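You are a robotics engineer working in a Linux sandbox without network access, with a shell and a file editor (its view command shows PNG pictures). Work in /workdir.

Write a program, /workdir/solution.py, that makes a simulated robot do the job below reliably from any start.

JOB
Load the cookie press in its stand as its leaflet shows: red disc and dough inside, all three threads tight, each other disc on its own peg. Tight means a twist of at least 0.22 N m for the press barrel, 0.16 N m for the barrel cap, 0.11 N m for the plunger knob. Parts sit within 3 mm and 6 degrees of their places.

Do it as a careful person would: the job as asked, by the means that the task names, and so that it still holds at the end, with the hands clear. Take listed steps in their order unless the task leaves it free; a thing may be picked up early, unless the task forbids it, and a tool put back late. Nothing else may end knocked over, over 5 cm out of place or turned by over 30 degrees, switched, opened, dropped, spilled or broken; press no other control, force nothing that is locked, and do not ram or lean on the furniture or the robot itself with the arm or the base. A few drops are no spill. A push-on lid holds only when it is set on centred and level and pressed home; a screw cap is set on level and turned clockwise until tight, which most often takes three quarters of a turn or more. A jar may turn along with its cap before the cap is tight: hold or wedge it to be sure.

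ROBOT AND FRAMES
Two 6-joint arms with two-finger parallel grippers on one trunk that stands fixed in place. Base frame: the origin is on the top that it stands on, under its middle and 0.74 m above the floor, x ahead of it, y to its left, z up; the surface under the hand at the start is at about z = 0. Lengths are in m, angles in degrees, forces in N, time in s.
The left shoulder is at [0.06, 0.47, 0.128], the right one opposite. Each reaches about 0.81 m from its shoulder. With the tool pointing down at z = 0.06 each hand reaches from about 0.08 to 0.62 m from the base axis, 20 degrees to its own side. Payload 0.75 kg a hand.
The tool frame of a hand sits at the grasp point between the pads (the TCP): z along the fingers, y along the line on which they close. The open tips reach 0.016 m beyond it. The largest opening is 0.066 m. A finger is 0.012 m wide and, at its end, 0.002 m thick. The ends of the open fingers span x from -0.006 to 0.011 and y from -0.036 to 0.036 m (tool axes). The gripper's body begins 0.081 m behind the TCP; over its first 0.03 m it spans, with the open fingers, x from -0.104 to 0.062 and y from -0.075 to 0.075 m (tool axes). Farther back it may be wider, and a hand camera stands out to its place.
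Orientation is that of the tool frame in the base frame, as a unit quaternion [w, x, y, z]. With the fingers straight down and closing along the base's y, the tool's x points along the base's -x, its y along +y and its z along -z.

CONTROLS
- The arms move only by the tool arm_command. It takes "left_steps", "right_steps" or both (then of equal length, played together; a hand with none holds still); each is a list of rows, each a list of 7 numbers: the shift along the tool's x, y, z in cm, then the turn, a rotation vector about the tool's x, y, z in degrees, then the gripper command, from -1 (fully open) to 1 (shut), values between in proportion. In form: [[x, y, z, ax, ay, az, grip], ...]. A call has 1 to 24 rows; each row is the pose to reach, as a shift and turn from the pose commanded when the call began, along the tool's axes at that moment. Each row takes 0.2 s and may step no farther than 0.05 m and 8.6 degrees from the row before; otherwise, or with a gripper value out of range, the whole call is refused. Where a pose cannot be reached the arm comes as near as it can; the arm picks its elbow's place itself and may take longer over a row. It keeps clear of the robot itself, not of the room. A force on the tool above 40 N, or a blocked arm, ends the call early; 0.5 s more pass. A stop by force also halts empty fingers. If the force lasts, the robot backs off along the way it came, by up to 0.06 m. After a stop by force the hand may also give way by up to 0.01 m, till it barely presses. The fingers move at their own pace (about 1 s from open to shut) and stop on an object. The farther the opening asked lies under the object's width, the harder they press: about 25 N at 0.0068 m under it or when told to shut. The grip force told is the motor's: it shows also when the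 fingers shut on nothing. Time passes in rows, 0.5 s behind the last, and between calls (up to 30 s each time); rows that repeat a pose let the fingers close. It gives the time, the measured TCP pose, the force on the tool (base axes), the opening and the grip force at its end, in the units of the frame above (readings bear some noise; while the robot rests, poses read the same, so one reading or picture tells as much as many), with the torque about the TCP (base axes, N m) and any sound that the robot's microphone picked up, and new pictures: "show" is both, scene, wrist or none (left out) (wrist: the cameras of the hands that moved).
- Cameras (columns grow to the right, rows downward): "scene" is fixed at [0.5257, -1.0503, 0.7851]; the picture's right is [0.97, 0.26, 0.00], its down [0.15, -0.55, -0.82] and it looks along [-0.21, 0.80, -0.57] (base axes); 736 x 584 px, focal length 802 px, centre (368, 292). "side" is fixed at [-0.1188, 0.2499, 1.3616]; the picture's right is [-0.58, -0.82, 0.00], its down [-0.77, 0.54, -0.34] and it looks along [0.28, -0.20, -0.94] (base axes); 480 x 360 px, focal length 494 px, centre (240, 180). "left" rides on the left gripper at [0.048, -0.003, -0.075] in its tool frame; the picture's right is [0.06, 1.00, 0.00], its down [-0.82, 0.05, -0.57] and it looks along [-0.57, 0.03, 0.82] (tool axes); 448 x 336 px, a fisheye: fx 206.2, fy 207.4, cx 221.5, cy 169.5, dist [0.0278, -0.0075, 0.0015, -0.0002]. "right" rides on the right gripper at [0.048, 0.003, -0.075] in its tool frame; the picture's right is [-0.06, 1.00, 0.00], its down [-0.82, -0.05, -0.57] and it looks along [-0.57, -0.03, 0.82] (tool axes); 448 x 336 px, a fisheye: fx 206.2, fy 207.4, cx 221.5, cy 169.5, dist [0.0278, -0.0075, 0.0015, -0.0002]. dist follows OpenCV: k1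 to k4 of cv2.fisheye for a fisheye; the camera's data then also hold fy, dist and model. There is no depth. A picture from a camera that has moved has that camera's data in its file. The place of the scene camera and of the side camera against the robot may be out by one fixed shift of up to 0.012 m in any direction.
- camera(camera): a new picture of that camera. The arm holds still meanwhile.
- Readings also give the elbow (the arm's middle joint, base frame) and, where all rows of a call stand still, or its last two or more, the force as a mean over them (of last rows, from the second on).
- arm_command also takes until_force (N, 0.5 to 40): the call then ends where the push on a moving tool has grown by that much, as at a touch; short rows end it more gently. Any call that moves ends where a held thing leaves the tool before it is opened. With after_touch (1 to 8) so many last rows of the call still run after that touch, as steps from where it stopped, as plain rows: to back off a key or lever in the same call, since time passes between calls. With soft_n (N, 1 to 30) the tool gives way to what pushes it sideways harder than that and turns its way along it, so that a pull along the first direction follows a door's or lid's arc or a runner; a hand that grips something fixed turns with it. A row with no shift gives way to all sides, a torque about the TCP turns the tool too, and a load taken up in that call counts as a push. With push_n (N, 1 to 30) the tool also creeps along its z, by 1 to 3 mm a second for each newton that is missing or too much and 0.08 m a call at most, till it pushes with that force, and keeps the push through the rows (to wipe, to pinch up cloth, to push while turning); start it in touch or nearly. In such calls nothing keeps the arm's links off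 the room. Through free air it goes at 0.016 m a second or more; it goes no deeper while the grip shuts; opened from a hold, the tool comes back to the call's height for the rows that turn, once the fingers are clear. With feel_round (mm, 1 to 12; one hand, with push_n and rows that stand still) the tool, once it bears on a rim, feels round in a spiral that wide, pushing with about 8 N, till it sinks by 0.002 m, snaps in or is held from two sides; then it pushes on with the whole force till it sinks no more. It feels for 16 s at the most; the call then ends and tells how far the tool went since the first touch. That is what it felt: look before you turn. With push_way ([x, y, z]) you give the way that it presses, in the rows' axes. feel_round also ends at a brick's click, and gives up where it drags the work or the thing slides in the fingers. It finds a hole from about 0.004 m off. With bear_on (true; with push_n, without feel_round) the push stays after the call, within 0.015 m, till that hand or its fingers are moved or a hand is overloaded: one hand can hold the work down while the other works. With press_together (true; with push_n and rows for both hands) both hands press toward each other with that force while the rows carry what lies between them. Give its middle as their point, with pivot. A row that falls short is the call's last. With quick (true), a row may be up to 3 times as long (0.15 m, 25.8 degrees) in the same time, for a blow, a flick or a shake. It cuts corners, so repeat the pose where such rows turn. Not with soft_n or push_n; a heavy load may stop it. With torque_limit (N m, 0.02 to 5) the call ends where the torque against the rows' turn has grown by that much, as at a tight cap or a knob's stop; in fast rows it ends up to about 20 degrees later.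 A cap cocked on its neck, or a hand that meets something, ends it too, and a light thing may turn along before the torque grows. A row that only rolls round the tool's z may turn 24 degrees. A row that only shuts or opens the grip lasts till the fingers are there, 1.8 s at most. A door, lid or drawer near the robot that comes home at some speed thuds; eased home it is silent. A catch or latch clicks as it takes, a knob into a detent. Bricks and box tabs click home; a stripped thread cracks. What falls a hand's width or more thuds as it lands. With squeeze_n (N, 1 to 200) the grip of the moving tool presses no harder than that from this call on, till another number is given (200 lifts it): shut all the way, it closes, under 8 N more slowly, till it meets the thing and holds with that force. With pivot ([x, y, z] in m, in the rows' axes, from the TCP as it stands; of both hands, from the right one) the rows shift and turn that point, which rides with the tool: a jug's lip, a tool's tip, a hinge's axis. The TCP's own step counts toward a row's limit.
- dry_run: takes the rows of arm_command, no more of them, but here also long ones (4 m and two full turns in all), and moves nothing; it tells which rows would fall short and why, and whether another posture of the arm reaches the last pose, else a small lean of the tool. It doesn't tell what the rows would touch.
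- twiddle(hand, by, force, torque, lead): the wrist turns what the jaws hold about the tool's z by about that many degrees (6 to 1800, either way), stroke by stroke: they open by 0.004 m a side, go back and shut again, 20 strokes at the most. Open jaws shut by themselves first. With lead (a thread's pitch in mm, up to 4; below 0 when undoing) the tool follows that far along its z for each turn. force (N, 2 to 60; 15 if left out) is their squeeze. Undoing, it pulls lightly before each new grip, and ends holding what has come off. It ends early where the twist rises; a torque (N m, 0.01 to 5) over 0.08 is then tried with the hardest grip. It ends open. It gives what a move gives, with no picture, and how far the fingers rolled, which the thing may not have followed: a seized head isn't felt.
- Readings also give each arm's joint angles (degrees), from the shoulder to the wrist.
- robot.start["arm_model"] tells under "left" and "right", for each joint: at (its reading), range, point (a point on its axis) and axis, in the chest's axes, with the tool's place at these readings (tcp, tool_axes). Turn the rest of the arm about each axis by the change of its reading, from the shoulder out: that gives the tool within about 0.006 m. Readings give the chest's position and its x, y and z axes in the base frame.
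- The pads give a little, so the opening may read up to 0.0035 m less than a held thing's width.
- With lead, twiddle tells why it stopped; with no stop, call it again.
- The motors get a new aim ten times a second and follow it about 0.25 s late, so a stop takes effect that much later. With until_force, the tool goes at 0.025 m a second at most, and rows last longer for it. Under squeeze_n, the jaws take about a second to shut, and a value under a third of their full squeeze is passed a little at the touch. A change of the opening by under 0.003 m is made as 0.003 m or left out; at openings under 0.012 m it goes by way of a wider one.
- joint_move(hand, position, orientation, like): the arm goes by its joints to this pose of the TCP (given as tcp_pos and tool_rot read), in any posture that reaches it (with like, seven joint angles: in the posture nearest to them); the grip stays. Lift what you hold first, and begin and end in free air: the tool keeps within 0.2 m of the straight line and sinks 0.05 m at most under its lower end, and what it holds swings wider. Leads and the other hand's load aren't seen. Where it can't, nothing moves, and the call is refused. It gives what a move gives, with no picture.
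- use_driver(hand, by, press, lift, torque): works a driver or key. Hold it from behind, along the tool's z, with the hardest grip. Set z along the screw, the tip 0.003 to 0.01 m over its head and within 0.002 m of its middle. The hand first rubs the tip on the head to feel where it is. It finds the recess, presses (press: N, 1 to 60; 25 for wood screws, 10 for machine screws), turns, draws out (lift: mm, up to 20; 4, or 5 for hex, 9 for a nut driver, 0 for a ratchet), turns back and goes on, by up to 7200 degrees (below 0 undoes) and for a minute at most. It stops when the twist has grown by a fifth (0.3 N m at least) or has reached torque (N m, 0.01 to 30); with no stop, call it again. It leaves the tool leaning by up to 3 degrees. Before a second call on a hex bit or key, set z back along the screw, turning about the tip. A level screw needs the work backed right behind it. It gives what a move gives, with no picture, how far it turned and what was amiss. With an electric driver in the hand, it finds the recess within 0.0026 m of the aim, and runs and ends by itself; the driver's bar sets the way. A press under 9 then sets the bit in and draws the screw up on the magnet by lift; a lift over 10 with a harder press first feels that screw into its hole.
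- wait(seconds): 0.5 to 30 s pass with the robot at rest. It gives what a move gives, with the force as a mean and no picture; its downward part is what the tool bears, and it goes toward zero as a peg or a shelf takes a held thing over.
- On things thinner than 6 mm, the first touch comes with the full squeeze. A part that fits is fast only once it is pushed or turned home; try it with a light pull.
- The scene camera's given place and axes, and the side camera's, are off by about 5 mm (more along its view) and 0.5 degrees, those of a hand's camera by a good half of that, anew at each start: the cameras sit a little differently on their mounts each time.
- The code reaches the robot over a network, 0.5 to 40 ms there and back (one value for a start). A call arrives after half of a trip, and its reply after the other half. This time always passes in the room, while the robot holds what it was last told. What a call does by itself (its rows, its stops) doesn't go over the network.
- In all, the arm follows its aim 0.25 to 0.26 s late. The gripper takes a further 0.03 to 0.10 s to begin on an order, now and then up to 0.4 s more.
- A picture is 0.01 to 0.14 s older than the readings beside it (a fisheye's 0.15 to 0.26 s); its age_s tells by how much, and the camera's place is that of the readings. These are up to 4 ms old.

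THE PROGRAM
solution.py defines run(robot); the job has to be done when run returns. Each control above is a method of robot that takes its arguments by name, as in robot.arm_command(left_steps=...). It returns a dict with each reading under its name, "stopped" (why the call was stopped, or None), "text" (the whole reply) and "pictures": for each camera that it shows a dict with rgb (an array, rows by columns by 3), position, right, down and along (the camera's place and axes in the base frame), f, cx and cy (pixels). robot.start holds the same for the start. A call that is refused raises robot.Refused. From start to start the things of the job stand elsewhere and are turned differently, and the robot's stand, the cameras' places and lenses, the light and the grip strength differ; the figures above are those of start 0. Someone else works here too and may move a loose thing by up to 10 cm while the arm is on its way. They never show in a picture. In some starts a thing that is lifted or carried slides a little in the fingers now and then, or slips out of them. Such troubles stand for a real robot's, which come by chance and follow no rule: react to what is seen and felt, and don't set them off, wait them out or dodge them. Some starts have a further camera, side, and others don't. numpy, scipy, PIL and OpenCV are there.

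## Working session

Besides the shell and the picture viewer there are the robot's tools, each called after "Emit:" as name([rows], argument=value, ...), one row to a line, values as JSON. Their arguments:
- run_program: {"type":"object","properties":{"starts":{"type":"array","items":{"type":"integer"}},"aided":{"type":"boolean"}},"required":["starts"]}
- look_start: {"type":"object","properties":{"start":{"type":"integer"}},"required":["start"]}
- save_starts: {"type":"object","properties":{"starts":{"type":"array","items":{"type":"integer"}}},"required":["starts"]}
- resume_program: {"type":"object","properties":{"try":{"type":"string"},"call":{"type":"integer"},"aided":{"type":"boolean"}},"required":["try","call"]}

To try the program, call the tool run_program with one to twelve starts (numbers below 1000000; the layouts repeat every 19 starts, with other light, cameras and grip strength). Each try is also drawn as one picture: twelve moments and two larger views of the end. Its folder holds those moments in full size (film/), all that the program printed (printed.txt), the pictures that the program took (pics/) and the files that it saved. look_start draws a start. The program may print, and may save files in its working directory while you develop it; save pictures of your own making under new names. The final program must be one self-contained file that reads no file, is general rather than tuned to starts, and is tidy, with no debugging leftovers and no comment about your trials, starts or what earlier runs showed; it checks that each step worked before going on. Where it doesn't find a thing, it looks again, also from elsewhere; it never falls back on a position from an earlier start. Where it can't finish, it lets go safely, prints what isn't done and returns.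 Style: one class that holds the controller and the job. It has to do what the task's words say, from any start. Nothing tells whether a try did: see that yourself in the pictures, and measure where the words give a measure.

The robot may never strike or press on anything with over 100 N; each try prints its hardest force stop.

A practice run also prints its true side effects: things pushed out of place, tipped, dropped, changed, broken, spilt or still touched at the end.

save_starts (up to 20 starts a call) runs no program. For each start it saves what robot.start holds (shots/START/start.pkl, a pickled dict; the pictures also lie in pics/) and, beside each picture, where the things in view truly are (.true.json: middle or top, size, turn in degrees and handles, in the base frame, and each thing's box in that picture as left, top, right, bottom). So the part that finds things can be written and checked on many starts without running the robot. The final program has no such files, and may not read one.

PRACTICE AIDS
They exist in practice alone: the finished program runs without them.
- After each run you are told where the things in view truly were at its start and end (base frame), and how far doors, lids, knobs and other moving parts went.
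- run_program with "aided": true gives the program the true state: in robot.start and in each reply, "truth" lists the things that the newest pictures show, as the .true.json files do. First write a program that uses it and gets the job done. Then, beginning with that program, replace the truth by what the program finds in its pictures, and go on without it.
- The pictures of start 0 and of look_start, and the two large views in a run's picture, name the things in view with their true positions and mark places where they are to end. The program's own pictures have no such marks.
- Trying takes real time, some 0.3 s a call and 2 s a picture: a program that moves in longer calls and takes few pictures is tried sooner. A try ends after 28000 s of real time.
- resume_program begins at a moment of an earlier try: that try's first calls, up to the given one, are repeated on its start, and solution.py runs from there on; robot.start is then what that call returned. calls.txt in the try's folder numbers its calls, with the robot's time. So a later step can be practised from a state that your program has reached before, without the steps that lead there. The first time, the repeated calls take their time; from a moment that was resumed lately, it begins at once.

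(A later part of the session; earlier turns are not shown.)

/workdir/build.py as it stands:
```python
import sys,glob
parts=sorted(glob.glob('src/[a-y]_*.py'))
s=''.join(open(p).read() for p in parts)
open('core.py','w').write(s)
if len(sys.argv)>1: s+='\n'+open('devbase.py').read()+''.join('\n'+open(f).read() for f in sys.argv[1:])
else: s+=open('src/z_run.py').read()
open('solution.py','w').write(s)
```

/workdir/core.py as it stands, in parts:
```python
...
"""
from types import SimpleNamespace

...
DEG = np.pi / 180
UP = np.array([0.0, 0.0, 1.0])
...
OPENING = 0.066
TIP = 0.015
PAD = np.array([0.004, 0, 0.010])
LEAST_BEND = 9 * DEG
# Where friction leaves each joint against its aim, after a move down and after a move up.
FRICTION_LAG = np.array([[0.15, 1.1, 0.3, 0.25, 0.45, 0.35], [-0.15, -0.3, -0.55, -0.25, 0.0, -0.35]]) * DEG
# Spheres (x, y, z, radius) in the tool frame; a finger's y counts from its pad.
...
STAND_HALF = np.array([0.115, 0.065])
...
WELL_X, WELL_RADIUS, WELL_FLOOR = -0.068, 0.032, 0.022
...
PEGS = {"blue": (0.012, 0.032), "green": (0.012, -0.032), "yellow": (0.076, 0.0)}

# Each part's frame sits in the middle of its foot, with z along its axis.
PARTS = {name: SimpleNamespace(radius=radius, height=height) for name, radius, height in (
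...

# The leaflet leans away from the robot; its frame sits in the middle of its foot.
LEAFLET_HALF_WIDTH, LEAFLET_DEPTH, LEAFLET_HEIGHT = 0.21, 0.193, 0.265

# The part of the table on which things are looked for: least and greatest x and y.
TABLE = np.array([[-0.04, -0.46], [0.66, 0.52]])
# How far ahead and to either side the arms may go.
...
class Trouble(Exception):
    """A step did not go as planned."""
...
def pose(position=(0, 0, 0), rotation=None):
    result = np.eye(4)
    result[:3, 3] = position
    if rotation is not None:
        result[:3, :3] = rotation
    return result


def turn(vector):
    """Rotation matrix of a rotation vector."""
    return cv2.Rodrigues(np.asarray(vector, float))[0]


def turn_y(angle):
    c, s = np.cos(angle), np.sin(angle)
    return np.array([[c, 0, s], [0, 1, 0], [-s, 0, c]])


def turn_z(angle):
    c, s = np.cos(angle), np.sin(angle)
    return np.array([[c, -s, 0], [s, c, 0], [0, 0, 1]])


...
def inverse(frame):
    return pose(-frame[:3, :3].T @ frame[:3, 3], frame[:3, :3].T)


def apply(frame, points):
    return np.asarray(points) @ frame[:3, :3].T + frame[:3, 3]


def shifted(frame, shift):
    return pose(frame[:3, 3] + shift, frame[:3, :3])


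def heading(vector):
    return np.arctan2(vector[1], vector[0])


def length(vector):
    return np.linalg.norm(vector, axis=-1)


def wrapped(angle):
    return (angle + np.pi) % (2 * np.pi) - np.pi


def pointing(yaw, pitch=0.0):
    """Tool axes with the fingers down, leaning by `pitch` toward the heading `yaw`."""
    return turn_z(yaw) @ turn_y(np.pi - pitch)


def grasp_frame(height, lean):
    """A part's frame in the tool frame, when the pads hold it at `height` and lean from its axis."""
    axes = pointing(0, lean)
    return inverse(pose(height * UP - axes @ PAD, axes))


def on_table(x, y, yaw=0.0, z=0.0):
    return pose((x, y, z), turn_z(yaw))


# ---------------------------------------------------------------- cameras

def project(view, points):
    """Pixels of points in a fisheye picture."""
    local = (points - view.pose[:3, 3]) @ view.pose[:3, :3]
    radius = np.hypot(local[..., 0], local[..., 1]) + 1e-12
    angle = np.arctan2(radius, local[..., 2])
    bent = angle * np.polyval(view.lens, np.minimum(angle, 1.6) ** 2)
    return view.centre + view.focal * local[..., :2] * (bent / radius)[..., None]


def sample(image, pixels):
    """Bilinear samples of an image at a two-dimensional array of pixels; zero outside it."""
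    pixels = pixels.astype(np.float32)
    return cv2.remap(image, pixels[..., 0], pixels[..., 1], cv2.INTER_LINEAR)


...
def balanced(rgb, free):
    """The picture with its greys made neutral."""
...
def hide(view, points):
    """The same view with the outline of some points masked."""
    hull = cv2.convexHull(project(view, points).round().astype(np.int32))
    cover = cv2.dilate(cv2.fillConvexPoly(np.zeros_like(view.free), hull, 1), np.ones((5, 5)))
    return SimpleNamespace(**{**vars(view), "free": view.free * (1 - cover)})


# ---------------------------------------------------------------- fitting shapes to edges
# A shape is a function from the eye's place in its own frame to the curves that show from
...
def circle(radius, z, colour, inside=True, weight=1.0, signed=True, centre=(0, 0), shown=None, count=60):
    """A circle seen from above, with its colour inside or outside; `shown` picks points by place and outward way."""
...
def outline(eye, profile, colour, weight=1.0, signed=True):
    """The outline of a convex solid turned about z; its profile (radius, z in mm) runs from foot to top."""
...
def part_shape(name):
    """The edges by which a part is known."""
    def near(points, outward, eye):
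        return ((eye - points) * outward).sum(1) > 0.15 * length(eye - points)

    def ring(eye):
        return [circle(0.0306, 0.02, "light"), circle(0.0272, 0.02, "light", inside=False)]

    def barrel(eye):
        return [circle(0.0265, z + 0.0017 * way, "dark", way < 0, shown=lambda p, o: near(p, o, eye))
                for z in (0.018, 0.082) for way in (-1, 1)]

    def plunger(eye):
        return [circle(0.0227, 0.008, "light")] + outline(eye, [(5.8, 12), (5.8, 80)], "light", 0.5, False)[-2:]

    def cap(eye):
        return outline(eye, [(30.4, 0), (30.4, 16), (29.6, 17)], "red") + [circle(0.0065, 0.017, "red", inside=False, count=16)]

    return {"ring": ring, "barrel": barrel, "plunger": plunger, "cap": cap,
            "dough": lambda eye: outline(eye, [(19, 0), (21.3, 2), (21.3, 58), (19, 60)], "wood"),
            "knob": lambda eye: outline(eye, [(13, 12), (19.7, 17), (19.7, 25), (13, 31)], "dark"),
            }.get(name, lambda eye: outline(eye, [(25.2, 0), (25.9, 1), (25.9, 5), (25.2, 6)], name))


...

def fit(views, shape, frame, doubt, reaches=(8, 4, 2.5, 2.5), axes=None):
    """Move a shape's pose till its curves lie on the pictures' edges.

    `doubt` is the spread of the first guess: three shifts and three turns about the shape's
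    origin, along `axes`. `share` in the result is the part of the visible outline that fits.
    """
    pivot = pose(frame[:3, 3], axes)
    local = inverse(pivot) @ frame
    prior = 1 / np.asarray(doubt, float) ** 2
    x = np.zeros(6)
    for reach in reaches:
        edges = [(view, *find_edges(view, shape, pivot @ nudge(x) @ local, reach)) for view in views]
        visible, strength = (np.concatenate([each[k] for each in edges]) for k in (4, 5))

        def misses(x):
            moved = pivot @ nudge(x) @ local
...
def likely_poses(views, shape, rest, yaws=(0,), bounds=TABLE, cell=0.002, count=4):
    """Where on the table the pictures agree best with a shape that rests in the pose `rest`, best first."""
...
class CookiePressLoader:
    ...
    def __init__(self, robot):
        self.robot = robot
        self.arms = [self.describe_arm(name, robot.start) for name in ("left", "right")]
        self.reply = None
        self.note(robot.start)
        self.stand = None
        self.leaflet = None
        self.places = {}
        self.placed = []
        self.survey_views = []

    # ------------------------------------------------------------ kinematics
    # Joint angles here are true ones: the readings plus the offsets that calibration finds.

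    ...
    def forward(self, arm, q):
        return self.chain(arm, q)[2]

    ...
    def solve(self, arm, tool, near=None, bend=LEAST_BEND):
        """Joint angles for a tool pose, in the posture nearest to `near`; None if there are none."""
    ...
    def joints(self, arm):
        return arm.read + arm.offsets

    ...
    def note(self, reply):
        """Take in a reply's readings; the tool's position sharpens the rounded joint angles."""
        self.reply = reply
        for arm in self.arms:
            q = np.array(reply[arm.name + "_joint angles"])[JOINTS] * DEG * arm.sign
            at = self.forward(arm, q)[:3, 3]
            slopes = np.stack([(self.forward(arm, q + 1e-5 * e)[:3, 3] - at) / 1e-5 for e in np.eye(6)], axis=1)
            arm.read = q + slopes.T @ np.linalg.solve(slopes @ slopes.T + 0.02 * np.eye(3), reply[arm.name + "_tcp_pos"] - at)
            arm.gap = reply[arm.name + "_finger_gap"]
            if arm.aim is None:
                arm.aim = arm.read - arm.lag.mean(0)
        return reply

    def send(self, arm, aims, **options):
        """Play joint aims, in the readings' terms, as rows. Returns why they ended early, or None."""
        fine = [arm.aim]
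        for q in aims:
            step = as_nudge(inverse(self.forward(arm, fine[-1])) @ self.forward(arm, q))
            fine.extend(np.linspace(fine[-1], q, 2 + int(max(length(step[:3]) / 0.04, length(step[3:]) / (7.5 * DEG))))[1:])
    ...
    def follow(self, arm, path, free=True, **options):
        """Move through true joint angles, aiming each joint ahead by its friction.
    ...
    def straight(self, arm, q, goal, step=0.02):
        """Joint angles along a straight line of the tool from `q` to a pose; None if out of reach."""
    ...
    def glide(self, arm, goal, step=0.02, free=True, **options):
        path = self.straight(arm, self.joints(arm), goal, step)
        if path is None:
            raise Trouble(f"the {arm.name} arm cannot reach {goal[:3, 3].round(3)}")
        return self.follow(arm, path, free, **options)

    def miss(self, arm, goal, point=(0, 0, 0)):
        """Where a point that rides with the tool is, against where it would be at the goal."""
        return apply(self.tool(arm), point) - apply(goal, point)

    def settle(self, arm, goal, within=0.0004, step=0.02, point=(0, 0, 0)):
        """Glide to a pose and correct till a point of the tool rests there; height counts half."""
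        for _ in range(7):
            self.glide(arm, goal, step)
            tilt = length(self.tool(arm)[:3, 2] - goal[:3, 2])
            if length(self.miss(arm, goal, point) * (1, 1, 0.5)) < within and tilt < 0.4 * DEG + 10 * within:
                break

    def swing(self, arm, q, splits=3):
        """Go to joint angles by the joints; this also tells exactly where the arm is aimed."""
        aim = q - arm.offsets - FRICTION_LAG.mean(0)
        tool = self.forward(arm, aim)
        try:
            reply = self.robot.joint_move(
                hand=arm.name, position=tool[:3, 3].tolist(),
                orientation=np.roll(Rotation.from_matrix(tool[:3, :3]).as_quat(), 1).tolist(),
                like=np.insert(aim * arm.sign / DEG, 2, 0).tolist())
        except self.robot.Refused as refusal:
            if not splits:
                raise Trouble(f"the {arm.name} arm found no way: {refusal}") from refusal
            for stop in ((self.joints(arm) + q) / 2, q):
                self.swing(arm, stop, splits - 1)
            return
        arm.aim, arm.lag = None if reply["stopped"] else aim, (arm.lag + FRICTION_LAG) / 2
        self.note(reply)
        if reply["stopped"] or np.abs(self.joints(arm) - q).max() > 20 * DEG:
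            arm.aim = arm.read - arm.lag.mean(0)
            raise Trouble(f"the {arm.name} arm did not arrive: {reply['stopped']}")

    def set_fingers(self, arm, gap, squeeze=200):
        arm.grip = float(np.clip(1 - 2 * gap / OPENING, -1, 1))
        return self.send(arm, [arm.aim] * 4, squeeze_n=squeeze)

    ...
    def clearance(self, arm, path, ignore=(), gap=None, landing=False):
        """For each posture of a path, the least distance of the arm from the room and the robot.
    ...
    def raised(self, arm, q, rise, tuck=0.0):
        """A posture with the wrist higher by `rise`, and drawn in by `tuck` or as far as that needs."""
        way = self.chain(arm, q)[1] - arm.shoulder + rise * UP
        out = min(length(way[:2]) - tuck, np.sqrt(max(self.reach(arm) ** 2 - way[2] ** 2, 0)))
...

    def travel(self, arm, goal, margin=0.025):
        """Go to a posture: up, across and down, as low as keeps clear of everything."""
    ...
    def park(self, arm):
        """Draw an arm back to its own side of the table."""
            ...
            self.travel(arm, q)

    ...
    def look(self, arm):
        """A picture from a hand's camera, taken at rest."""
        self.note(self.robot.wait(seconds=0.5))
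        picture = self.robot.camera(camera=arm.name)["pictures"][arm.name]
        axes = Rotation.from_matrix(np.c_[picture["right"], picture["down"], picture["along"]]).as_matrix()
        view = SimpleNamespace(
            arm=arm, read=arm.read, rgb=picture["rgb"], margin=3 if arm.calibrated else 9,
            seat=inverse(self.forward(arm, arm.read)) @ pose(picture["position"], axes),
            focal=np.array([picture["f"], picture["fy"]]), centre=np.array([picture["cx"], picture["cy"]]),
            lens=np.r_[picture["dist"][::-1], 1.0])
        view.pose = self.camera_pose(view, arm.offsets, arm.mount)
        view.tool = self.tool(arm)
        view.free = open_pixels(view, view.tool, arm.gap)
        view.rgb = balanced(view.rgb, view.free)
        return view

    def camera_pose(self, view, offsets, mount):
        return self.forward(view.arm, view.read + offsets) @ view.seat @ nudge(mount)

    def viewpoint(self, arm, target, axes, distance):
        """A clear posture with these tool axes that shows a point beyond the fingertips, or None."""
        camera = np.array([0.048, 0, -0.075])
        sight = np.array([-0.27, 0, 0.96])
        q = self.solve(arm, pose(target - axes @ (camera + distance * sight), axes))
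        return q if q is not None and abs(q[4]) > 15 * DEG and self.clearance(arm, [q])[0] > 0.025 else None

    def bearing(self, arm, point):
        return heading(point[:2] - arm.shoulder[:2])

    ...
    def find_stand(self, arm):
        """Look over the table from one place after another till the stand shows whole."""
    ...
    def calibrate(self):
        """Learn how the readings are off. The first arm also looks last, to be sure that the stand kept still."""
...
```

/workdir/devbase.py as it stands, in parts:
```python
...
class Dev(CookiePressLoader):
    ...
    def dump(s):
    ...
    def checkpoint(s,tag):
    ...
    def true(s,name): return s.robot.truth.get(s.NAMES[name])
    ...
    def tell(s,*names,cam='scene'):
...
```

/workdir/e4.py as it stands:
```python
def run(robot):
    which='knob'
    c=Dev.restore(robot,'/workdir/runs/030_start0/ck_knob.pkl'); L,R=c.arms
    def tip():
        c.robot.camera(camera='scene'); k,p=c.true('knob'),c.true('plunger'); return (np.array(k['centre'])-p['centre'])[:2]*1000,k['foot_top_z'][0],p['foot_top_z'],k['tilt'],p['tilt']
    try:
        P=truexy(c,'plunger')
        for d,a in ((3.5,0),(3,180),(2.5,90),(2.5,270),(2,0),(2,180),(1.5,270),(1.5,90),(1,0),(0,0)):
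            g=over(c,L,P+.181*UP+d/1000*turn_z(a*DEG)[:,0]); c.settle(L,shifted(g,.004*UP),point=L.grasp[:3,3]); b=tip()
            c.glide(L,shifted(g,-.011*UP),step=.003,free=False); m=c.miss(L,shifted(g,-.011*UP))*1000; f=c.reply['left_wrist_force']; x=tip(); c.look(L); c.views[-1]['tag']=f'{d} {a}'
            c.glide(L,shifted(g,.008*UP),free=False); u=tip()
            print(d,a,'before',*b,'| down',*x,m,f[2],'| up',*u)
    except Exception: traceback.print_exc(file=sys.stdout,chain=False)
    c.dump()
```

```bash
cd /workdir && python3 - <<'E'
import re
p='src/a_head.py'; s=open(p).read()
a=s.index("# Each part's frame"); b=s.index("# The leaflet leans")
s=s[:a]+'''# The parts, in the leaflet's order. A part's frame sits in the middle of its foot, with z along
# its axis. The pads take it at `grip`, where it is `width` wide, and part to `opening` to let go.
# Over the table, its foot meets what receives it at `rim`, is let go at `release` and rests at `seat`.
PARTS = {name: SimpleNamespace(receiver=receiver, **dict(zip(
    ("radius", "height", "grip", "width", "opening", "rim", "release", "seat"), np.array(sizes) / 1e3)))
    for name, receiver, *sizes in (
        ("ring", "stand", 31, 20, 14, 62, 66, 26, 22, 22),
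        ("red", "ring", 26, 6, 6, 52, 58, 42, 41, 25),
        ("barrel", "ring", 26.5, 100, 65, 53, 66, 42, 36, 36),
        ("dough", "barrel", 21.5, 60, 52, 41, 56, 131, 91, 31),
        ("plunger", "barrel", 23, 90, 68, 12, 40, 131, 91, 91),
        ("cap", "barrel", 31, 17, 9, 62, 66, 131, 124, 124),
        ("knob", "cap", 20, 31, 21, 40, 56, 181, 177, 177),
        ("blue", "stand", 26, 6, 4, 52, 58, 55, 36.5, 36.5),
        ("green", "stand", 26, 6, 4, 52, 58, 55, 36.5, 36.5),
        ("yellow", "stand", 26, 6, 4, 52, 58, 55, 36.5, 36.5))}
SAUCER_FLOOR, DRAINER_TOP = 0.004, 0.013
DOUGH_SQUEEZE = 4
# The cap's foot is at this height when its hole meets the tip of the plunger's rod.
ROD_ENTRY = 0.167

# While one hand turns a part by `grip` till the twist reaches `torque`, the other keeps `base`
# from turning along, at `height` over the table. Tight, the part rests at `seat`.
THREADS = {
    "barrel": SimpleNamespace(grip=0.085, turns=1.5, seat=0.031, torque=0.34, base="ring", height=0.038, leans=(45, 55, 65)),
    "cap": SimpleNamespace(grip=0.009, turns=1.5, seat=0.119, torque=0.26, base="barrel", height=0.085, leans=(70, 78, 85)),
    "knob": SimpleNamespace(grip=0.021, turns=6.0, seat=0.170, torque=0.15, base="plunger", height=0.148, leans=(85, -85))}

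# How far a first guess may be off, as three shifts and three turns: for a thing that lies loose,
# one that sits in the stand, one that has just been put there, and one between the pads (tool axes).
LOOSE = (0.005, 0.005, 1e-4, 1e-4, 1e-4, 0.1)
SEATED = (0.003, 0.003, 0.0007, 0.01, 0.01, 1e-4)
JUST_PUT = (0.001, 0.001, 0.004, 0.06, 0.06, 1e-4)
GRIPPED = (0.002, 0.0005, 0.002, 0.01, 0.08, 0.01)

'''+s[b:]
s=s.replace('''def on_table(x, y, yaw=0.0, z=0.0):
    return pose((x, y, z), turn_z(yaw))
''','''def on_table(x, y, yaw=0.0, z=0.0):
    return pose((x, y, z), turn_z(yaw))


def about(point, vector):
    """The motion that turns everything about a point by a rotation vector."""
    return pose(point, turn(vector)) @ pose(-point)


def middle(name, frame):
    return apply(frame, PARTS[name].height / 2 * UP)


def tilt(frame):
    return np.arccos(np.clip(frame[2, 2], -1, 1))
''')
s=s.replace('''def grasp_frame(height, lean):''','''def grasp_frame(height, lean, pad=PAD):''').replace("axes @ PAD, axes))","axes @ pad, axes))")
s=s.replace("PAD = np.array([0.004, 0, 0.010])\n","PAD = np.array([0.004, 0, 0.010])\nTURNING_PAD = np.array([0.001, 0, 0.010])\nCAMERA = np.array([0.048, 0, -0.075])\n")
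s=s.replace("TIP = 0.015\n","")
open(p,'w').write(s)

p='src/b_vision.py'; s=open(p).read()
s=s.replace('''def fit(views, shape, frame, doubt, reaches=(8, 4, 2.5, 2.5), axes=None):''','''def fit(views, shape, frame, doubt, reaches=(8, 4, 2.5, 2.5), pivot=None):''')
s=s.replace('''three shifts and three turns about the shape's
    origin, along `axes`. `share` in the result is the part of the visible outline that fits.
    """
    pivot = pose(frame[:3, 3], axes)
''','''three shifts and three turns in the frame `pivot`.
    `share` in the result is the part of the visible outline that fits.
    """
    pivot = pose(frame[:3, 3]) if pivot is None else pivot
''')
s=s.replace('''lambda eye: outline(eye, [(13, 12), (19.7, 17), (19.7, 25), (13, 31)], "dark")''','''lambda eye: outline(eye, [(12, 10), (16.8, 13), (19.6, 18), (19.6, 24), (17.8, 28.3), (14.8, 30.8)], "dark")''')
s=s.replace('''# ---------------------------------------------------------------- fitting shapes''','''def hull_points(name):
    """Points that enclose a part."""
    part = PARTS[name]
    rings = [(part.radius, 0), (part.radius, part.height)]
    if name == "plunger":
        rings = [(part.radius, 0), (part.radius, 0.008), (part.width / 2, part.height)]
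    return np.vstack([circle(radius, z, None, count=16).points for radius, z in rings])


# ---------------------------------------------------------------- fitting shapes''')
open(p,'w').write(s)

p='src/c_motion.py'; s=open(p).read()
s=s.replace('''        self.placed = []
        self.survey_views = []
''','''        self.placed = []
        self.tight = []
        self.trays = []
        self.barrel_end_known = False
''')
s=s.replace('''            if arm.aim is None:
                arm.aim = arm.read - arm.lag.mean(0)
        return reply
''','''            if arm.aim is None:
                arm.aim = arm.read - arm.lag.mean(0)
        for arm in self.arms:
            if arm.held and arm.gap < 0.6 * PARTS[arm.held].width:
                name, arm.held = arm.held, None
                raise Trouble(f"the {name} part slipped from the fingers")
            if arm.held:
                self.places[arm.held] = self.tool(arm) @ arm.grasp
''')
s=s.replace('''    def swing(self, arm, q, splits=3):''','''    def swing(self, arm, q, splits=2):''')
s=s.replace('''        except self.robot.Refused as refusal:
            if not splits:
                raise Trouble(f"the {arm.name} arm found no way: {refusal}") from refusal
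            for stop in ((self.joints(arm) + q) / 2, q):
                self.swing(arm, stop, splits - 1)
            return
''','''        except self.robot.Refused:
            if splits:
                for stop in ((self.joints(arm) + q) / 2, q):
                    self.swing(arm, stop, splits - 1)
            else:
                self.follow(arm, [q])
            return
''')
s=s.replace("tilt = length(self.tool(arm)[:3, 2] - goal[:3, 2])","lean = length(self.tool(arm)[:3, 2] - goal[:3, 2])").replace("and tilt < 0.4 * DEG","and lean < 0.4 * DEG")
open(p,'w').write(s)

p='src/d_see.py'; s=open(p).read()
s=s.replace('''        view.rgb = balanced(view.rgb, view.free)
        return view
''','''        view.rgb = balanced(view.rgb, view.free)
        other = self.other(arm)
        for *centre, radius in self.spheres(other, self.joints(other)) if other.calibrated else ():
            way = centre - view.pose[:3, 3]
            if way @ view.pose[:3, 2] > 0.3 * length(way):
                pixel = project(view, np.array(centre)).round().astype(int)
                cv2.circle(view.free, pixel.tolist(), int(view.focal[0] * radius / length(way)), 0, -1)
        return view
''')
a=s.index("    def viewpoint"); b=s.index("    def bearing")
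s=s[:a]+'''    def viewpoint(self, arm, target, axes, distance, sight=(-0.27, 0, 0.96)):
        """A clear posture with these tool axes that has a point along `sight` from the camera, or None."""
        q = self.solve(arm, pose(target - axes @ (CAMERA + distance * np.array(sight)), axes))
        return q if q is not None and abs(q[4]) > 15 * DEG and self.clearance(arm, [q])[0] > 0.025 else None

    def overlook(self, arm, target, distances, pitches=(0, 15, 30, 45), yaw=None):
        """A picture of a point, taken past the fingers and past what they hold."""
        yaw = self.bearing(arm, target) if yaw is None else yaw
        sights = [(-0.1, 0.56, 0.82), (-0.1, -0.56, 0.82)] if arm.held else [(-0.27, 0, 0.96)]
        for aside, pitch, distance, sight in product((0, 30, -30, 60, -60), pitches, distances, sights):
            q = self.viewpoint(arm, target, pointing(yaw + aside * DEG, pitch * DEG), distance, sight)
            if q is not None:
                self.travel(arm, q)
                return self.without(self.look(arm), [arm.held] if arm.held else [])
        raise Trouble(f"the {arm.name} camera has no view of {target.round(2)}")

    def without(self, view, names):
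        for name in names:
            view = hide(view, apply(self.places[name], hull_points(name)))
        return view

'''+s[b:]
open(p,'w').write(s)
p='src/a_head.py'; s=open(p).read()
s=s.replace("from types import SimpleNamespace","from itertools import product\nfrom types import SimpleNamespace")
open(p,'w').write(s)
E
cat > src/d_see2.py <<'E'

    # ------------------------------------------------------------ finding and measuring things

    def survey(self, shift=0.0):
        """Look over the whole table and find the leaflet and every loose part."""
        views = []
        for arm in self.arms:
            self.park(self.other(arm))
            for x, y in ((0.56, 0), (0.5, 0.1), (0.5, 0.3), (0.3, 0.3), (0.3, 0.1), (0.1, 0.1)):
                with suppress(Trouble):
                    target = np.array([x + shift, (y + shift) * arm.side, 0])
                    views.append(self.overlook(arm, target, (0.32, 0.36), (0, 10, 20, 30, 40, 50)))
        if self.leaflet is None:
            guesses = likely_poses(views, leaflet_shape, pose(), np.arange(-14, 15, 2) * DEG, LEAFLET_AREA, 0.004)
            fits = [fit(views, leaflet_shape, guess, (0.01, 0.02, 1e-4, 1e-4, 1e-4, 0.05)) for _, guess in guesses]
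            self.leaflet = max(fits, key=lambda each: each.support).pose
        loose = [name for name in PARTS if name not in self.placed and all(arm.held != name for arm in self.arms)]
        missing = [name for name in loose if not self.spot(views, name)]
        self.trays += [frame[:3, 3] for name, frame in self.places.items() if name in loose and 0.002 < frame[2, 3] < 0.02]
        return missing

    def spot(self, views, name, bounds=TABLE):
        """Search pictures for a loose part and note its place; False if it isn't there."""
        across, up = np.meshgrid(np.linspace(-1, 1, 9), np.linspace(0, 1, 7))
        sheet = np.stack([up * LEAFLET_DEPTH, across * LEAFLET_HALF_WIDTH, up * LEAFLET_HEIGHT], axis=-1).reshape(-1, 3)
        views = [self.without(hide(view, apply(self.leaflet, sheet)), self.placed) for view in views]
        shape, best, place = part_shape(name), 0.75, None
        for rest, yaws in resting_poses(name):
            for score, guess in likely_poses(views, shape, rest, yaws, bounds, count=8):
                centre = middle(name, guess)
                rim = centre + circle(0.03, 0, None, count=12).points
                showing = [view for view in views if sample(view.free, project(view, rim)[None]).mean() > 0.8]
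                fits = [fit([view], shape, guess, LOOSE, (4, 2.5, 2.5), pose(centre))
                        for view in sorted(showing, key=lambda view: length(view.pose[:3, 3] - centre))[:2]]
                merit = np.mean([each.share for each in fits]) + 0.3 * score if fits else 0
                if merit > best:
                    best, place = merit, max(fits, key=lambda each: each.support).pose
        if place is None:
            return False
        if name == "barrel" and place[:3, 2] @ self.places.get(name, place)[:3, 2] < 0:
            place = place @ END_FOR_END
        self.places[name] = place
        return True

    def search(self, arm, name):
        """Find a part that isn't where it was: first near there, then all over the table."""
        with suppress(Trouble):
            centre = middle(name, self.places[name]) * (1, 1, 0)
            view = self.overlook(arm, centre, (0.3, 0.26, 0.34))
            if self.spot([view], name, centre[:2] + [[-0.16], [0.16]]):
                return
        if all(name in self.survey(shift) for shift in (0.0, 0.05, -0.05)):
            raise Trouble(f"the {name} part is not to be seen")

    def sight(self, view, name, doubt):
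        """A part's pose as a picture shows it, or None if it isn't near its place."""
        frame = self.places[name]
        fits = [fit([view], part_shape(name), frame, doubt, reaches, pose(middle(name, frame)))
                for reaches in ((5, 2.5, 2.5), (14, 8, 4, 2.5, 2.5))]
        best = max(fits, key=lambda each: each.support)
        return best.pose if best.share > 0.55 and best.visible > 8 else None

    def sight_held(self, arm):
        """Measure how the held part sits between the pads; False if the picture doesn't tell."""
        view = self.look(arm)
        fits = [fit([view], part_shape(arm.held), view.tool @ arm.grasp, GRIPPED, reaches, view.tool @ pose(PAD))
                for reaches in ((6, 3, 2.5), (24, 14, 8, 4, 2.5))]
        best = max(fits, key=lambda each: each.support)
        if best.share > 0.55:
            arm.grasp, self.places[arm.held] = inverse(view.tool) @ best.pose, best.pose
        return best.share > 0.55

    def track_stand(self, view):
        """Update the place of the stand and of all that is on it; False if it isn't near its place."""
        level = on_table(*self.stand[:2, 3], heading(self.stand[:, 0]))
        seen = fit([self.without(view, self.placed)], stand_shape, level, (0.01, 0.01, 0.001, 0.003, 0.003, 0.05))
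        if seen.share < 0.65 or seen.support < 25:
            return False
        self.move_stand(seen.pose)
        return True

    def move_stand(self, frame):
        stand = on_table(*frame[:2, 3], heading(frame[:, 0]), frame[2, 3])
        for name in self.placed:
            self.places[name] = stand @ inverse(self.stand) @ self.places[name]
        self.stand = stand

    def sight_stack(self, arm, name, point, pitches, yaw=None, doubt=SEATED):
        """Look at a point of the stand's frame. Returns the pose in which a thing there shows, or None."""
        for _ in range(3):
            view = self.overlook(arm, apply(self.stand, point), (0.17, 0.2, 0.24, 0.28), pitches, yaw)
            if self.track_stand(view):
                return self.stand if name == "stand" else self.sight(view, name, doubt)
            self.move_stand(self.find_stand(arm)[1].pose)
        raise Trouble("the stand does not keep its place")
E
python3 - <<'E'
p='/workdir/src/a_head.py'; s=open(p).read()
s=s.replace("from itertools import product","from contextlib import suppress\nfrom itertools import product")
s=s.replace("# The part of the table on which things are looked for: least and greatest x and y.\nTABLE = np.array([[-0.04, -0.46], [0.66, 0.52]])","# The parts of the table on which things are looked for: least and greatest x and y.\nTABLE = np.array([[-0.04, -0.46], [0.66, 0.52]])\nLEAFLET_AREA = np.array([[0.33, -0.22], [0.65, 0.22]])")
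s+='''

END_FOR_END = pose(PARTS["barrel"].height * UP, turn_y(np.pi))


def resting_poses(name):
    """The ways in which a loose part may rest over the origin, each with the headings that differ."""
    part = PARTS[name]
    if name == "barrel":
        return [(pose((-part.height / 2, 0, part.radius), turn_y(np.pi / 2)), np.arange(0, 180, 7.5) * DEG)]
    heights = (SAUCER_FLOOR,) if name == "dough" else (DRAINER_TOP,) if name == "red" or name in PEGS else (0,)
    return [(pose(z * UP), (0,)) for z in heights]
'''
open(p,'w').write(s)
E
cat > src/e_hands2.py <<'E'

    def home(self, name, z):
        """A part's upright pose over its place, with its foot at the height `z`."""
        receiver = PARTS[name].receiver
        if receiver == "stand":
            return self.stand @ on_table(*PEGS.get(name, (WELL_X, 0)), z=z)
        return on_table(*self.places[receiver][:2, 3], z=z + self.stand[2, 3])

    def home_stance(self, arm, name, grasp, ignore=()):
        part = PARTS[name]
        rise = (ROD_ENTRY + part.height if name == "cap" else part.rim) + 0.025 - part.release
        beneath = [name] if name in PEGS else [name, *self.placed]
        return self.stance(arm, self.home(name, part.release), grasp, rise, [*beneath, *ignore], part.opening)

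    def choose_grasp(self, name, frame):
        """The arm and grasp that best take a part from `frame` and bring it home."""
        part = PARTS[name]
        leans = {"barrel": (75, 65, -75), "knob": (30, 20, 40)}.get(name, (0, 15, 30, 45, -20))
        frames = [frame, frame @ END_FOR_END] if name == "barrel" and not self.barrel_end_known else [frame]
        ignore = [name, "arm", *self.placed] if self.on_stand(frame) else [name, "arm"]
        best = SimpleNamespace(cost=np.inf)
        for arm, (rank, lean), frame in product(self.arms, enumerate(leans), frames):
            grasp = grasp_frame(part.grip, lean * DEG)
            pick = self.stance(arm, frame, grasp, self.headroom(name, frame) + 0.035, ignore)
            cost = 0.4 * rank + pick.cost
            if cost < best.cost:
                cost += self.home_stance(arm, name, grasp, ["arm"]).cost
            if cost < best.cost:
                best = SimpleNamespace(cost=cost, arm=arm, grasp=grasp, frame=frame, tool=pick.tool)
        return best

    def on_stand(self, frame):
        return (np.abs(apply(inverse(self.stand), frame[:3, 3])[:2]) < STAND_HALF).all()

    @staticmethod
    def headroom(name, frame):
        """How far over its grasp the fingertips are clear of a part."""
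        part = PARTS[name]
        return (part.radius if tilt(frame) > 45 * DEG else part.height - part.grip) + 0.012

    # ------------------------------------------------------------ taking and putting

    def close_in(self, arm, name, tool, heights, doubt=LOOSE):
        """Come down toward a grasp, following the part by eye. Returns the tool's pose for the grasp, or None."""
        for height in heights:
            for _ in range(4):
                self.settle(arm, shifted(tool, height * UP), 0.0015)
                seen = self.sight(self.look(arm), name, doubt)
                if seen is None:
                    return None
                corrected = seen @ inverse(self.places[name]) @ tool
                moved, tool, self.places[name] = length((corrected - tool)[:3, 3]), corrected, seen
                if moved < 0.004:
                    break
        return tool

    def take(self, name):
        """Pick a part up, in a grasp that can bring it home. Returns the arm."""
        part = PARTS[name]
        for _ in range(5):
            plan = self.choose_grasp(name, self.places[name])
            if np.isinf(plan.cost):
                raise Trouble(f"no hand can bring the {name} part to its place")
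            arm, self.places[name] = plan.arm, plan.frame
            low = self.headroom(name, plan.frame)
            self.park(self.other(arm))
            self.set_fingers(arm, OPENING)
            self.travel(arm, self.solve(arm, shifted(plan.tool, (low + 0.035) * UP)))
            tool = self.close_in(arm, name, plan.tool, (low + 0.035, low))
            if tool is not None and self.grasp(arm, name, tool, low):
                return arm
            self.search(arm, name)
        raise Trouble(f"the {name} part could not be picked up")

    def grasp(self, arm, name, tool, low):
        """Go down round a part, shut the fingers and lift; False if they don't hold it."""
        part = PARTS[name]
        self.settle(arm, shifted(tool, low * UP), 0.0006)
        self.glide(arm, tool, 0.006, free=False)
        if length(self.miss(arm, tool)) < 0.005:
            self.glide(arm, tool, free=False)
            self.set_fingers(arm, 0, DOUGH_SQUEEZE if name == "dough" else 200)
            if abs(arm.gap - part.width + 0.001) < 0.004:
                arm.held, arm.grasp = name, inverse(self.tool(arm)) @ self.places[name]
                arm.grasp[1, 3] -= apply(arm.grasp, part.grip * UP)[1]
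            else:
                self.set_fingers(arm, OPENING)
        self.glide(arm, shifted(tool, (low + 0.035) * UP), 0.01, free=False)
        return arm.held is not None

    def release(self, arm):
        name, arm.held = arm.held, None
        self.set_fingers(arm, PARTS[name].opening)
        self.lift(arm, self.headroom(name, self.places[name]) + (0.045 if name == "cap" else 0.015))

    def lift(self, arm, rise):
        q = self.joints(arm)
        path = self.straight(arm, q, shifted(self.tool(arm), rise * UP), 0.01)
        self.follow(arm, path or [self.raised(arm, q, z) for z in np.linspace(0, rise, 6)[1:]], free=False)

    def carrying(self, arm, frame, yaw):
        """The tool's pose that has the held part upright at `frame`, with the hand's heading `yaw`."""
        tool = pose(frame[:3, 3]) @ inverse(arm.grasp)
        return about(frame[:3, 3], (yaw + np.pi / 2 - heading(tool[:3, 1])) * UP) @ tool

    def ease(self, arm, tool, depth):
        """Enter a close fit edge first: dip one edge past the rim, slide till it bears, and come upright.

        `tool` has the held part upright with its foot at the rim.
        """
        part, foot = PARTS[arm.held], apply(tool, arm.grasp[:3, 3])
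        outward = -1 if arm.held == "cap" else 1
        dip = min(depth, 0.006)
        keys = np.array([(8 * DEG, -0.003, 0.004), (8 * DEG, -0.003, -0.7 * dip), (8 * DEG, 0.0015, -dip),
                         (0, 0.0015, -dip), (0, 0.0005, -depth)])
        keys = np.vstack([keys[:1]] + [np.linspace(a, b, 5)[1:] for a, b in zip(keys, keys[1:])])
        options = []
        for way in np.cross(tool[:3, 1], UP) * [[1], [-1]]:
            poses = [shifted(about(foot + part.radius * way, angle * np.cross(UP, way)) @ tool, outward * slide * way + z * UP)
                     for angle, slide, z in keys]
            path = [self.solve(arm, each, self.joints(arm), bend=0.5 * LEAST_BEND) for each in poses]
            if all(q is not None for q in path):
                room = self.clearance(arm, path[8:9], [arm.held, *self.placed], landing=True)[0]
                options.append((min(room, 0.02) + 0.01 * path[0][2], poses[0], path))
        if not options:
            return self.glide(arm, shifted(tool, -depth * UP), 0.002, free=False)
        _, first, path = max(options, key=lambda option: option[0])
        self.settle(arm, first, 0.0008, point=arm.grasp[:3, 3])
        return self.follow(arm, path[1:], free=False)

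    def enter(self, arm, yaw, rim, floor, offset, eased):
        """Lower the held part from over `rim` to a little below it; False if it sits on the rim instead."""
        name = arm.held
        depth = min(rim - floor + 0.001, 0.010)
        self.settle(arm, self.carrying(arm, self.home(name, rim + 0.008), yaw), 0.002)
        self.sight_held(arm)
        tool = shifted(self.carrying(arm, self.home(name, rim), yaw), offset)
        if eased:
            self.ease(arm, tool, depth)
        else:
            self.settle(arm, shifted(tool, 0.004 * UP), point=arm.grasp[:3, 3])
            self.glide(arm, shifted(tool, -depth * UP), 0.002, free=False)
        if depth < 0.006:
            return True
        self.sight_held(arm)
        return self.places[name][2, 3] < self.home(name, rim - 0.4 * depth)[2, 3]

    def insert(self, arm):
        """Bring the held part to its place and let it go."""
        name = arm.held
        part = PARTS[name]
        gates = [(ROD_ENTRY, False)] * (name == "cap") + [(part.rim, name in ("ring", "barrel", "plunger", "cap"))]
        for ahead, aside in ((0, 0), (0, 0), (1.5, 0), (-1.5, 0), (0, 1.5), (0, -1.5), (3, 0), (-3, 0)):
            self.sight_held(arm)
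            stance = self.aim_at_home(arm)
            yaw = heading(stance.tool[:3, 1]) - np.pi / 2
            offset = turn_z(yaw) @ (ahead, aside, 0) / 1e3
            above = self.home(name, gates[0][0] + 0.025 + part.height * (name == "cap"))
            self.travel(arm, self.solve(arm, self.carrying(arm, above, yaw), bend=0.5 * LEAST_BEND))
            if all(self.enter(arm, yaw, rim, part.release, offset, eased) for rim, eased in gates):
                self.glide(arm, shifted(self.carrying(arm, self.home(name, part.release - 0.001), yaw), offset), 0.005, free=False)
                self.release(arm)
                self.places[name] = self.home(name, part.seat)
                return
            self.lift(arm, above[2, 3] - self.places[name][2, 3])
        raise Trouble(f"the {name} part does not go into its place")

    def aim_at_home(self, arm):
        """Measure what is to receive the held part, and choose how the hand stands there."""
        name = arm.held
        part = PARTS[name]
        stance = self.home_stance(arm, name, arm.grasp)
        yaw = None if np.isinf(stance.cost) else heading(stance.tool[:3, 1]) - np.pi / 2
        point = np.array([*PEGS.get(name, (WELL_X, 0)), min(part.rim, 0.12)])
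        seen = self.sight_stack(arm, part.receiver, point, (0, 15, 30, 45), yaw)
        if seen is None:
            raise Trouble(f"the {part.receiver} part is not in its place")
        if part.receiver != "stand":
            self.places[part.receiver][:2, 3] = apply(seen, PARTS[part.receiver].height * UP)[:2]
        stance = self.home_stance(arm, name, arm.grasp)
        if np.isinf(stance.cost):
            raise Trouble(f"the {arm.name} hand cannot bring the {name} part to its place")
        return stance

    def inspect(self, arm, name):
        """How far a part that has been put in the stand is from its place: shift, and tilt."""
        point = apply(inverse(self.stand), middle(name, self.places[name]))
        seen = self.sight_stack(arm, name, point, (30, 15, 45, 0), doubt=JUST_PUT)
        return None if seen is None else (seen[:3, 3] - self.places[name][:3, 3], tilt(seen))
E
cat > src/f_screw.py <<'E'

    # ------------------------------------------------------------ screwing

    def sweeps(self, arm, name):
        """For a hand that turns a part: each lean with its postures in clockwise order, None where there is none."""
        frame = pose(self.places[name][:3, 3])
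        for lean in np.array([0, 12, 22, 35]) * DEG:
            grasp = grasp_frame(THREADS[name].grip, lean, TURNING_PAD)
            spins = self.bearing(arm, frame[:3, 3]) + np.arange(160, -161, -10) * DEG
            tools = [frame @ on_table(0, 0, spin) @ inverse(grasp) for spin in spins]
            postures = [self.solve(arm, tool) if self.solve(arm, shifted(tool, 0.035 * UP)) is not None else None for tool in tools]
            postures = [q if q is not None and abs(q[4]) > 20 * DEG
                        and self.clearance(arm, [q], ["arm", *self.placed], OPENING)[0] > 0.01 else None for q in postures]
            yield lean, postures

    def holds(self, arm, name):
        """The ways in which a hand can come in from the side and hold a thread's base."""
        thread = THREADS[name]
        frame = on_table(*self.places[name][:2, 3])
        for lean, aside in product(thread.leans, np.arange(-75, 76, 15) * DEG):
            yaw = self.bearing(arm, frame[:3, 3]) + aside
            tool = frame @ on_table(0, 0, yaw + np.pi * (lean < 0)) @ inverse(grasp_frame(thread.height, lean * DEG))
            back = turn_z(yaw) @ (-0.06, 0, 0.01)
            path = [self.solve(arm, shifted(tool, share * back)) for share in (0, 0.5, 1)]
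            if all(q is not None for q in path) and np.ptp(path, axis=0).max() < 45 * DEG:
                room = self.clearance(arm, path, ["arm", thread.base, "red", "dough"], PARTS[thread.base].opening, True).min()
                cost = 0.5 * abs(path[0][3]) + 6 * max(20 * DEG - abs(path[0][4]), 0) + 150 * max(0.012 - room, 0)
                if room > 0.001:
                    yield SimpleNamespace(arm=arm, tool=tool, back=back, q=path[0], cost=cost)

    def choose_screwing(self, name):
        """The holding hand's way in, and the turning hand's first posture and stroke beside it."""
        best = SimpleNamespace(cost=np.inf)
        for arm in self.arms:
            holds = list(self.holds(self.other(arm), name))
            for lean, postures in self.sweeps(arm, name):
                spheres = [None if q is None else self.spheres(arm, q, OPENING) for q in postures]
                for hold in holds:
                    others = self.spheres(hold.arm, hold.q, PARTS[THREADS[name].base].opening)
                    first = None
                    for k, own in enumerate(spheres):
                        if own is None or (length(own[:, None, :3] - others[:, :3]) - own[:, 3:] - others[:, 3]).min() < 0.01:
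                            first = None
                        elif first is None or np.abs(postures[k] - postures[k - 1]).max() > 25 * DEG:
                            first = k
                        elif k - first > 4 and (cost := hold.cost + 4 * lean + 25 / (k - first)) < best.cost:
                            best = SimpleNamespace(cost=cost, arm=arm, hold=hold, q=postures[first], stroke=(k - first) * 10 * DEG)
        if np.isinf(best.cost):
            raise Trouble(f"the hands cannot get at the {name} part together")
        return best

    def stroke(self, arm, holder, name, tool, angle, push):
        """Grip a part and turn it clockwise. Returns how far it went and whether the twist ended that."""
        thread = THREADS[name]
        pitch = (PARTS[name].seat - thread.seat) / thread.turns
        self.glide(arm, tool, 0.006, free=False)
        self.glide(arm, tool, free=False)
        if length(self.miss(arm, tool)) > 0.005:
            raise Trouble(f"the fingers do not get round the {name} part")
        unloaded = self.reply[arm.name + "_wrist_force"][2]
        self.set_fingers(arm, 0)
        for _ in range(8):
            tool = shifted(tool, -0.002 * UP)
            self.glide(arm, tool, free=False)
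            if push < 4 or self.reply[arm.name + "_wrist_force"][2] - unloaded > push:
                break
        self.set_fingers(holder, 0)
        for hand, part in ((arm, name), (holder, thread.base)):
            if abs(hand.gap - PARTS[part].width + 0.001) > 0.004:
                raise Trouble(f"the {hand.name} hand does not hold the {part} part")
        axis, before, path = apply(tool, (0, 0, TURNING_PAD[2])), self.tool(arm), [self.joints(arm)]
        for turned in np.linspace(0, angle, 2 + int(angle / (7 * DEG)))[1:]:
            goal = shifted(about(axis, -turned * UP) @ tool, -pitch * turned / (2 * np.pi) * UP)
            q = self.solve(arm, goal, path[-1], bend=0.5 * LEAST_BEND)
            if q is None or np.abs(q - path[-1]).max() > 25 * DEG:
                break
            path.append(q)
        ended = self.follow(arm, path[1:], free=False, torque_limit=thread.torque)
        turned = (heading(before[:3, 1]) - heading(self.tool(arm)[:3, 1]) + 10 * DEG) % (2 * np.pi) - 10 * DEG
        self.set_fingers(holder, PARTS[thread.base].opening)
        self.set_fingers(arm, OPENING)
        return turned, bool(ended) and "torque" in ended

    def screw(self, name):
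        """Turn a part till its twist ends two strokes in a row, the second one at once."""
        thread, part = THREADS[name], PARTS[name]
        plan = self.choose_screwing(name)
        arm, holder = plan.arm, plan.hold.arm
        self.park(arm)
        self.set_fingers(holder, PARTS[thread.base].opening)
        mark = "barrel" if name == "barrel" else "cap"
        planned = self.places[name][:3, 3].copy()
        seen = self.sight_stack(holder, mark, np.array([WELL_X, 0, thread.height]), (30, 15, 45, 0))
        if seen is None or length((seen[:3, 3] - planned)[:2]) > 0.008:
            raise Trouble(f"the {mark} part is not where it was")
        hold = shifted(plan.hold.tool, (seen[:3, 3] - planned) * (1, 1, 0))
        self.travel(holder, self.solve(holder, shifted(hold, plan.hold.back)))
        self.settle(holder, shifted(hold, 0.7 * plan.hold.back), 0.001)
        self.settle(holder, hold, 0.0008, 0.008)
        low = part.height - thread.grip + 0.012
        grasp = inverse(self.forward(arm, plan.q)) @ pose(planned)
        self.set_fingers(arm, OPENING)
        self.travel(arm, self.solve(arm, shifted(self.forward(arm, plan.q), (low + 0.012) * UP), plan.q))
        total, stops = 0.0, 0
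        while total < (thread.turns + 4) * 2 * np.pi:
            seen = self.sight(self.look(arm), name, SEATED)
            if seen is None:
                raise Trouble(f"the {name} part is not where it was")
            done = min(total / (2 * np.pi) / thread.turns, 1)
            self.places[name] = self.home(name, part.seat + done * (thread.seat - part.seat))
            self.places[name][:2, 3] = apply(seen, thread.grip * UP)[:2]
            tool = pose(self.places[name][:3, 3]) @ inverse(grasp)
            self.settle(arm, shifted(tool, low * UP), 0.0006)
            beyond = (total + plan.stroke) / (2 * np.pi) - thread.turns + 0.5
            push = min(9 + 3 * beyond, 18) if name == "knob" and (beyond > 0 or stops) else 0
            turned, stopped = self.stroke(arm, holder, name, tool, plan.stroke, push)
            total += max(turned, 20 * DEG)
            stops = 0 if not stopped else stops + 1 if turned < 35 * DEG else 1
            self.lift(arm, low + 0.012)
            if stops == 2:
                break
            self.swing(arm, self.solve(arm, shifted(tool, low * UP), plan.q))
        self.park(arm)
        self.glide(holder, shifted(hold, plan.hold.back), 0.01, free=False)
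        if stops < 2:
            raise Trouble(f"the {name} part does not come tight")
        self.places[name] = self.home(name, thread.seat)
        self.tight.append(name)
E
cat > x2.py <<'E'

import core as _c
E
cat > x2.py <<'E'

_fit=fit; FITLOG=[]
def fit(views,shape,frame,doubt,*a,**k):
    r=_fit(views,shape,frame,doubt,*a,**k); FITLOG.append(r); return r
def lastfits(n=2): return ' '.join(f'{r.share:.2f}/{r.visible:.0f}' for r in FITLOG[-n:])
class Job(Dev):
    def rel(s,name):
        t,st=s.true(name),s.true('stand')
        if not t or not st: return None
        F=on_table(*st['centre'][:2],st['yaw']*DEG); p=apply(inverse(F),t['centre'])[:2]-PEGS.get(name,(WELL_X,0))
        return f"{name} {(p*1000).round(1)} z{t['foot_top_z'][0]*1000:.0f} t{t['tilt']} y{t['yaw']:.0f}"
    def report(s,*names):
        s.robot.camera(camera='scene'); print('  TRUTH',' | '.join(str(s.rel(n)) for n in names or s.placed))
    def err(s,name,F):
        t,st=s.true(name),s.true('stand')
        if not t or F is None: return None
        return ((middle(name,F)-t['centre'])*1000).round(1)
    def sight(s,view,name,doubt):
        r=super().sight(view,name,doubt); s.views[-1]['tag']=name; s.views[-1]['seen']=r
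        print(f'   [{s.robot.n}] sight',name,lastfits(),'err',s.err(name,r),'tilt',None if r is None else round(tilt(r)/DEG,1)); return r
    def sight_held(s,arm):
        g=arm.grasp; r=super().sight_held(arm); n=arm.held; s.views[-1]['tag']='held'; s.views[-1]['seen']=s.places[n]; t=s.true(n)
        print(f'   [{s.robot.n}] held',n,lastfits(),'change',((apply(arm.grasp,PARTS[n].grip*UP)-apply(g,PARTS[n].grip*UP))*1000).round(1),round(length(arm.grasp[:3,2]-g[:3,2])/DEG,1),'err',s.err(n,s.places[n]),'foot',round(s.places[n][2,3]*1000,1),'tilt',round(tilt(s.places[n])/DEG,1),t and t['tilt'],'F',s.reply[arm.name+'_wrist_force']); return r
    def track_stand(s,view):
        r=super().track_stand(view); st=s.true('stand')
        print(f'   [{s.robot.n}] stand',r,lastfits(1),'err',((s.stand[:3,3]-[*st['centre'][:2],0])*1000).round(1),round(wrapped(heading(s.stand[:,0])-st['yaw']*DEG)/DEG,1)); return r
    def choose_grasp(s,name,frame):
        p=super().choose_grasp(name,frame)
        print(' plan',name,round(p.cost,2),*(() if np.isinf(p.cost) else (p.arm.name,'lean',round(np.arctan2(-p.grasp[0,2],-p.grasp[2,2])/DEG)))); return p
    def choose_screwing(s,name):
        p=super().choose_screwing(name); print(' plan screw',name,round(p.cost,2),p.arm.name,'lean',round(180-tilt(s.forward(p.arm,p.q))/DEG),'stroke',round(p.stroke/DEG),'holder',(p.hold.q/DEG).round(),'lean',round(180-tilt(p.hold.tool)/DEG)); return p
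    def stroke(s,arm,holder,name,tool,angle,push):
        r=super().stroke(arm,holder,name,tool,angle,push); print(f'   [{s.robot.n}] stroke',round(r[0]/DEG),r[1],'push',round(push),end=''); s.report(name,THREADS[name].base); return r
    def survey(s,*a):
        r=super().survey(*a); print(' survey missing',r,' '.join(f'{n}:{length(s.err(n,F)):.0f}' for n,F in s.places.items() if s.true(n))); return r
E
cat > e5.py <<'E'
def run(robot):
    t0=time.time(); c=Job(robot)
    try:
        c.calibrate(); c.checkpoint('cal'); c.survey(); c.checkpoint('survey')
        for n in PARTS:
            arm=c.take(n); c.insert(arm); c.placed.append(n); print(' inspect',n,c.inspect(arm,n)); c.report(); c.checkpoint(n)
            if n in THREADS: c.screw(n); c.report(); c.checkpoint(n+'_tight')
    except Exception: traceback.print_exc(file=sys.stdout,chain=False)
    c.dump(); print('real',time.time()-t0)
E
python3 build.py x2.py e5.py && python3 -c "import solution" && pip list 2>/dev/null | grep -i -E "flake|lint|ruff"
```

```text
(no output)
```

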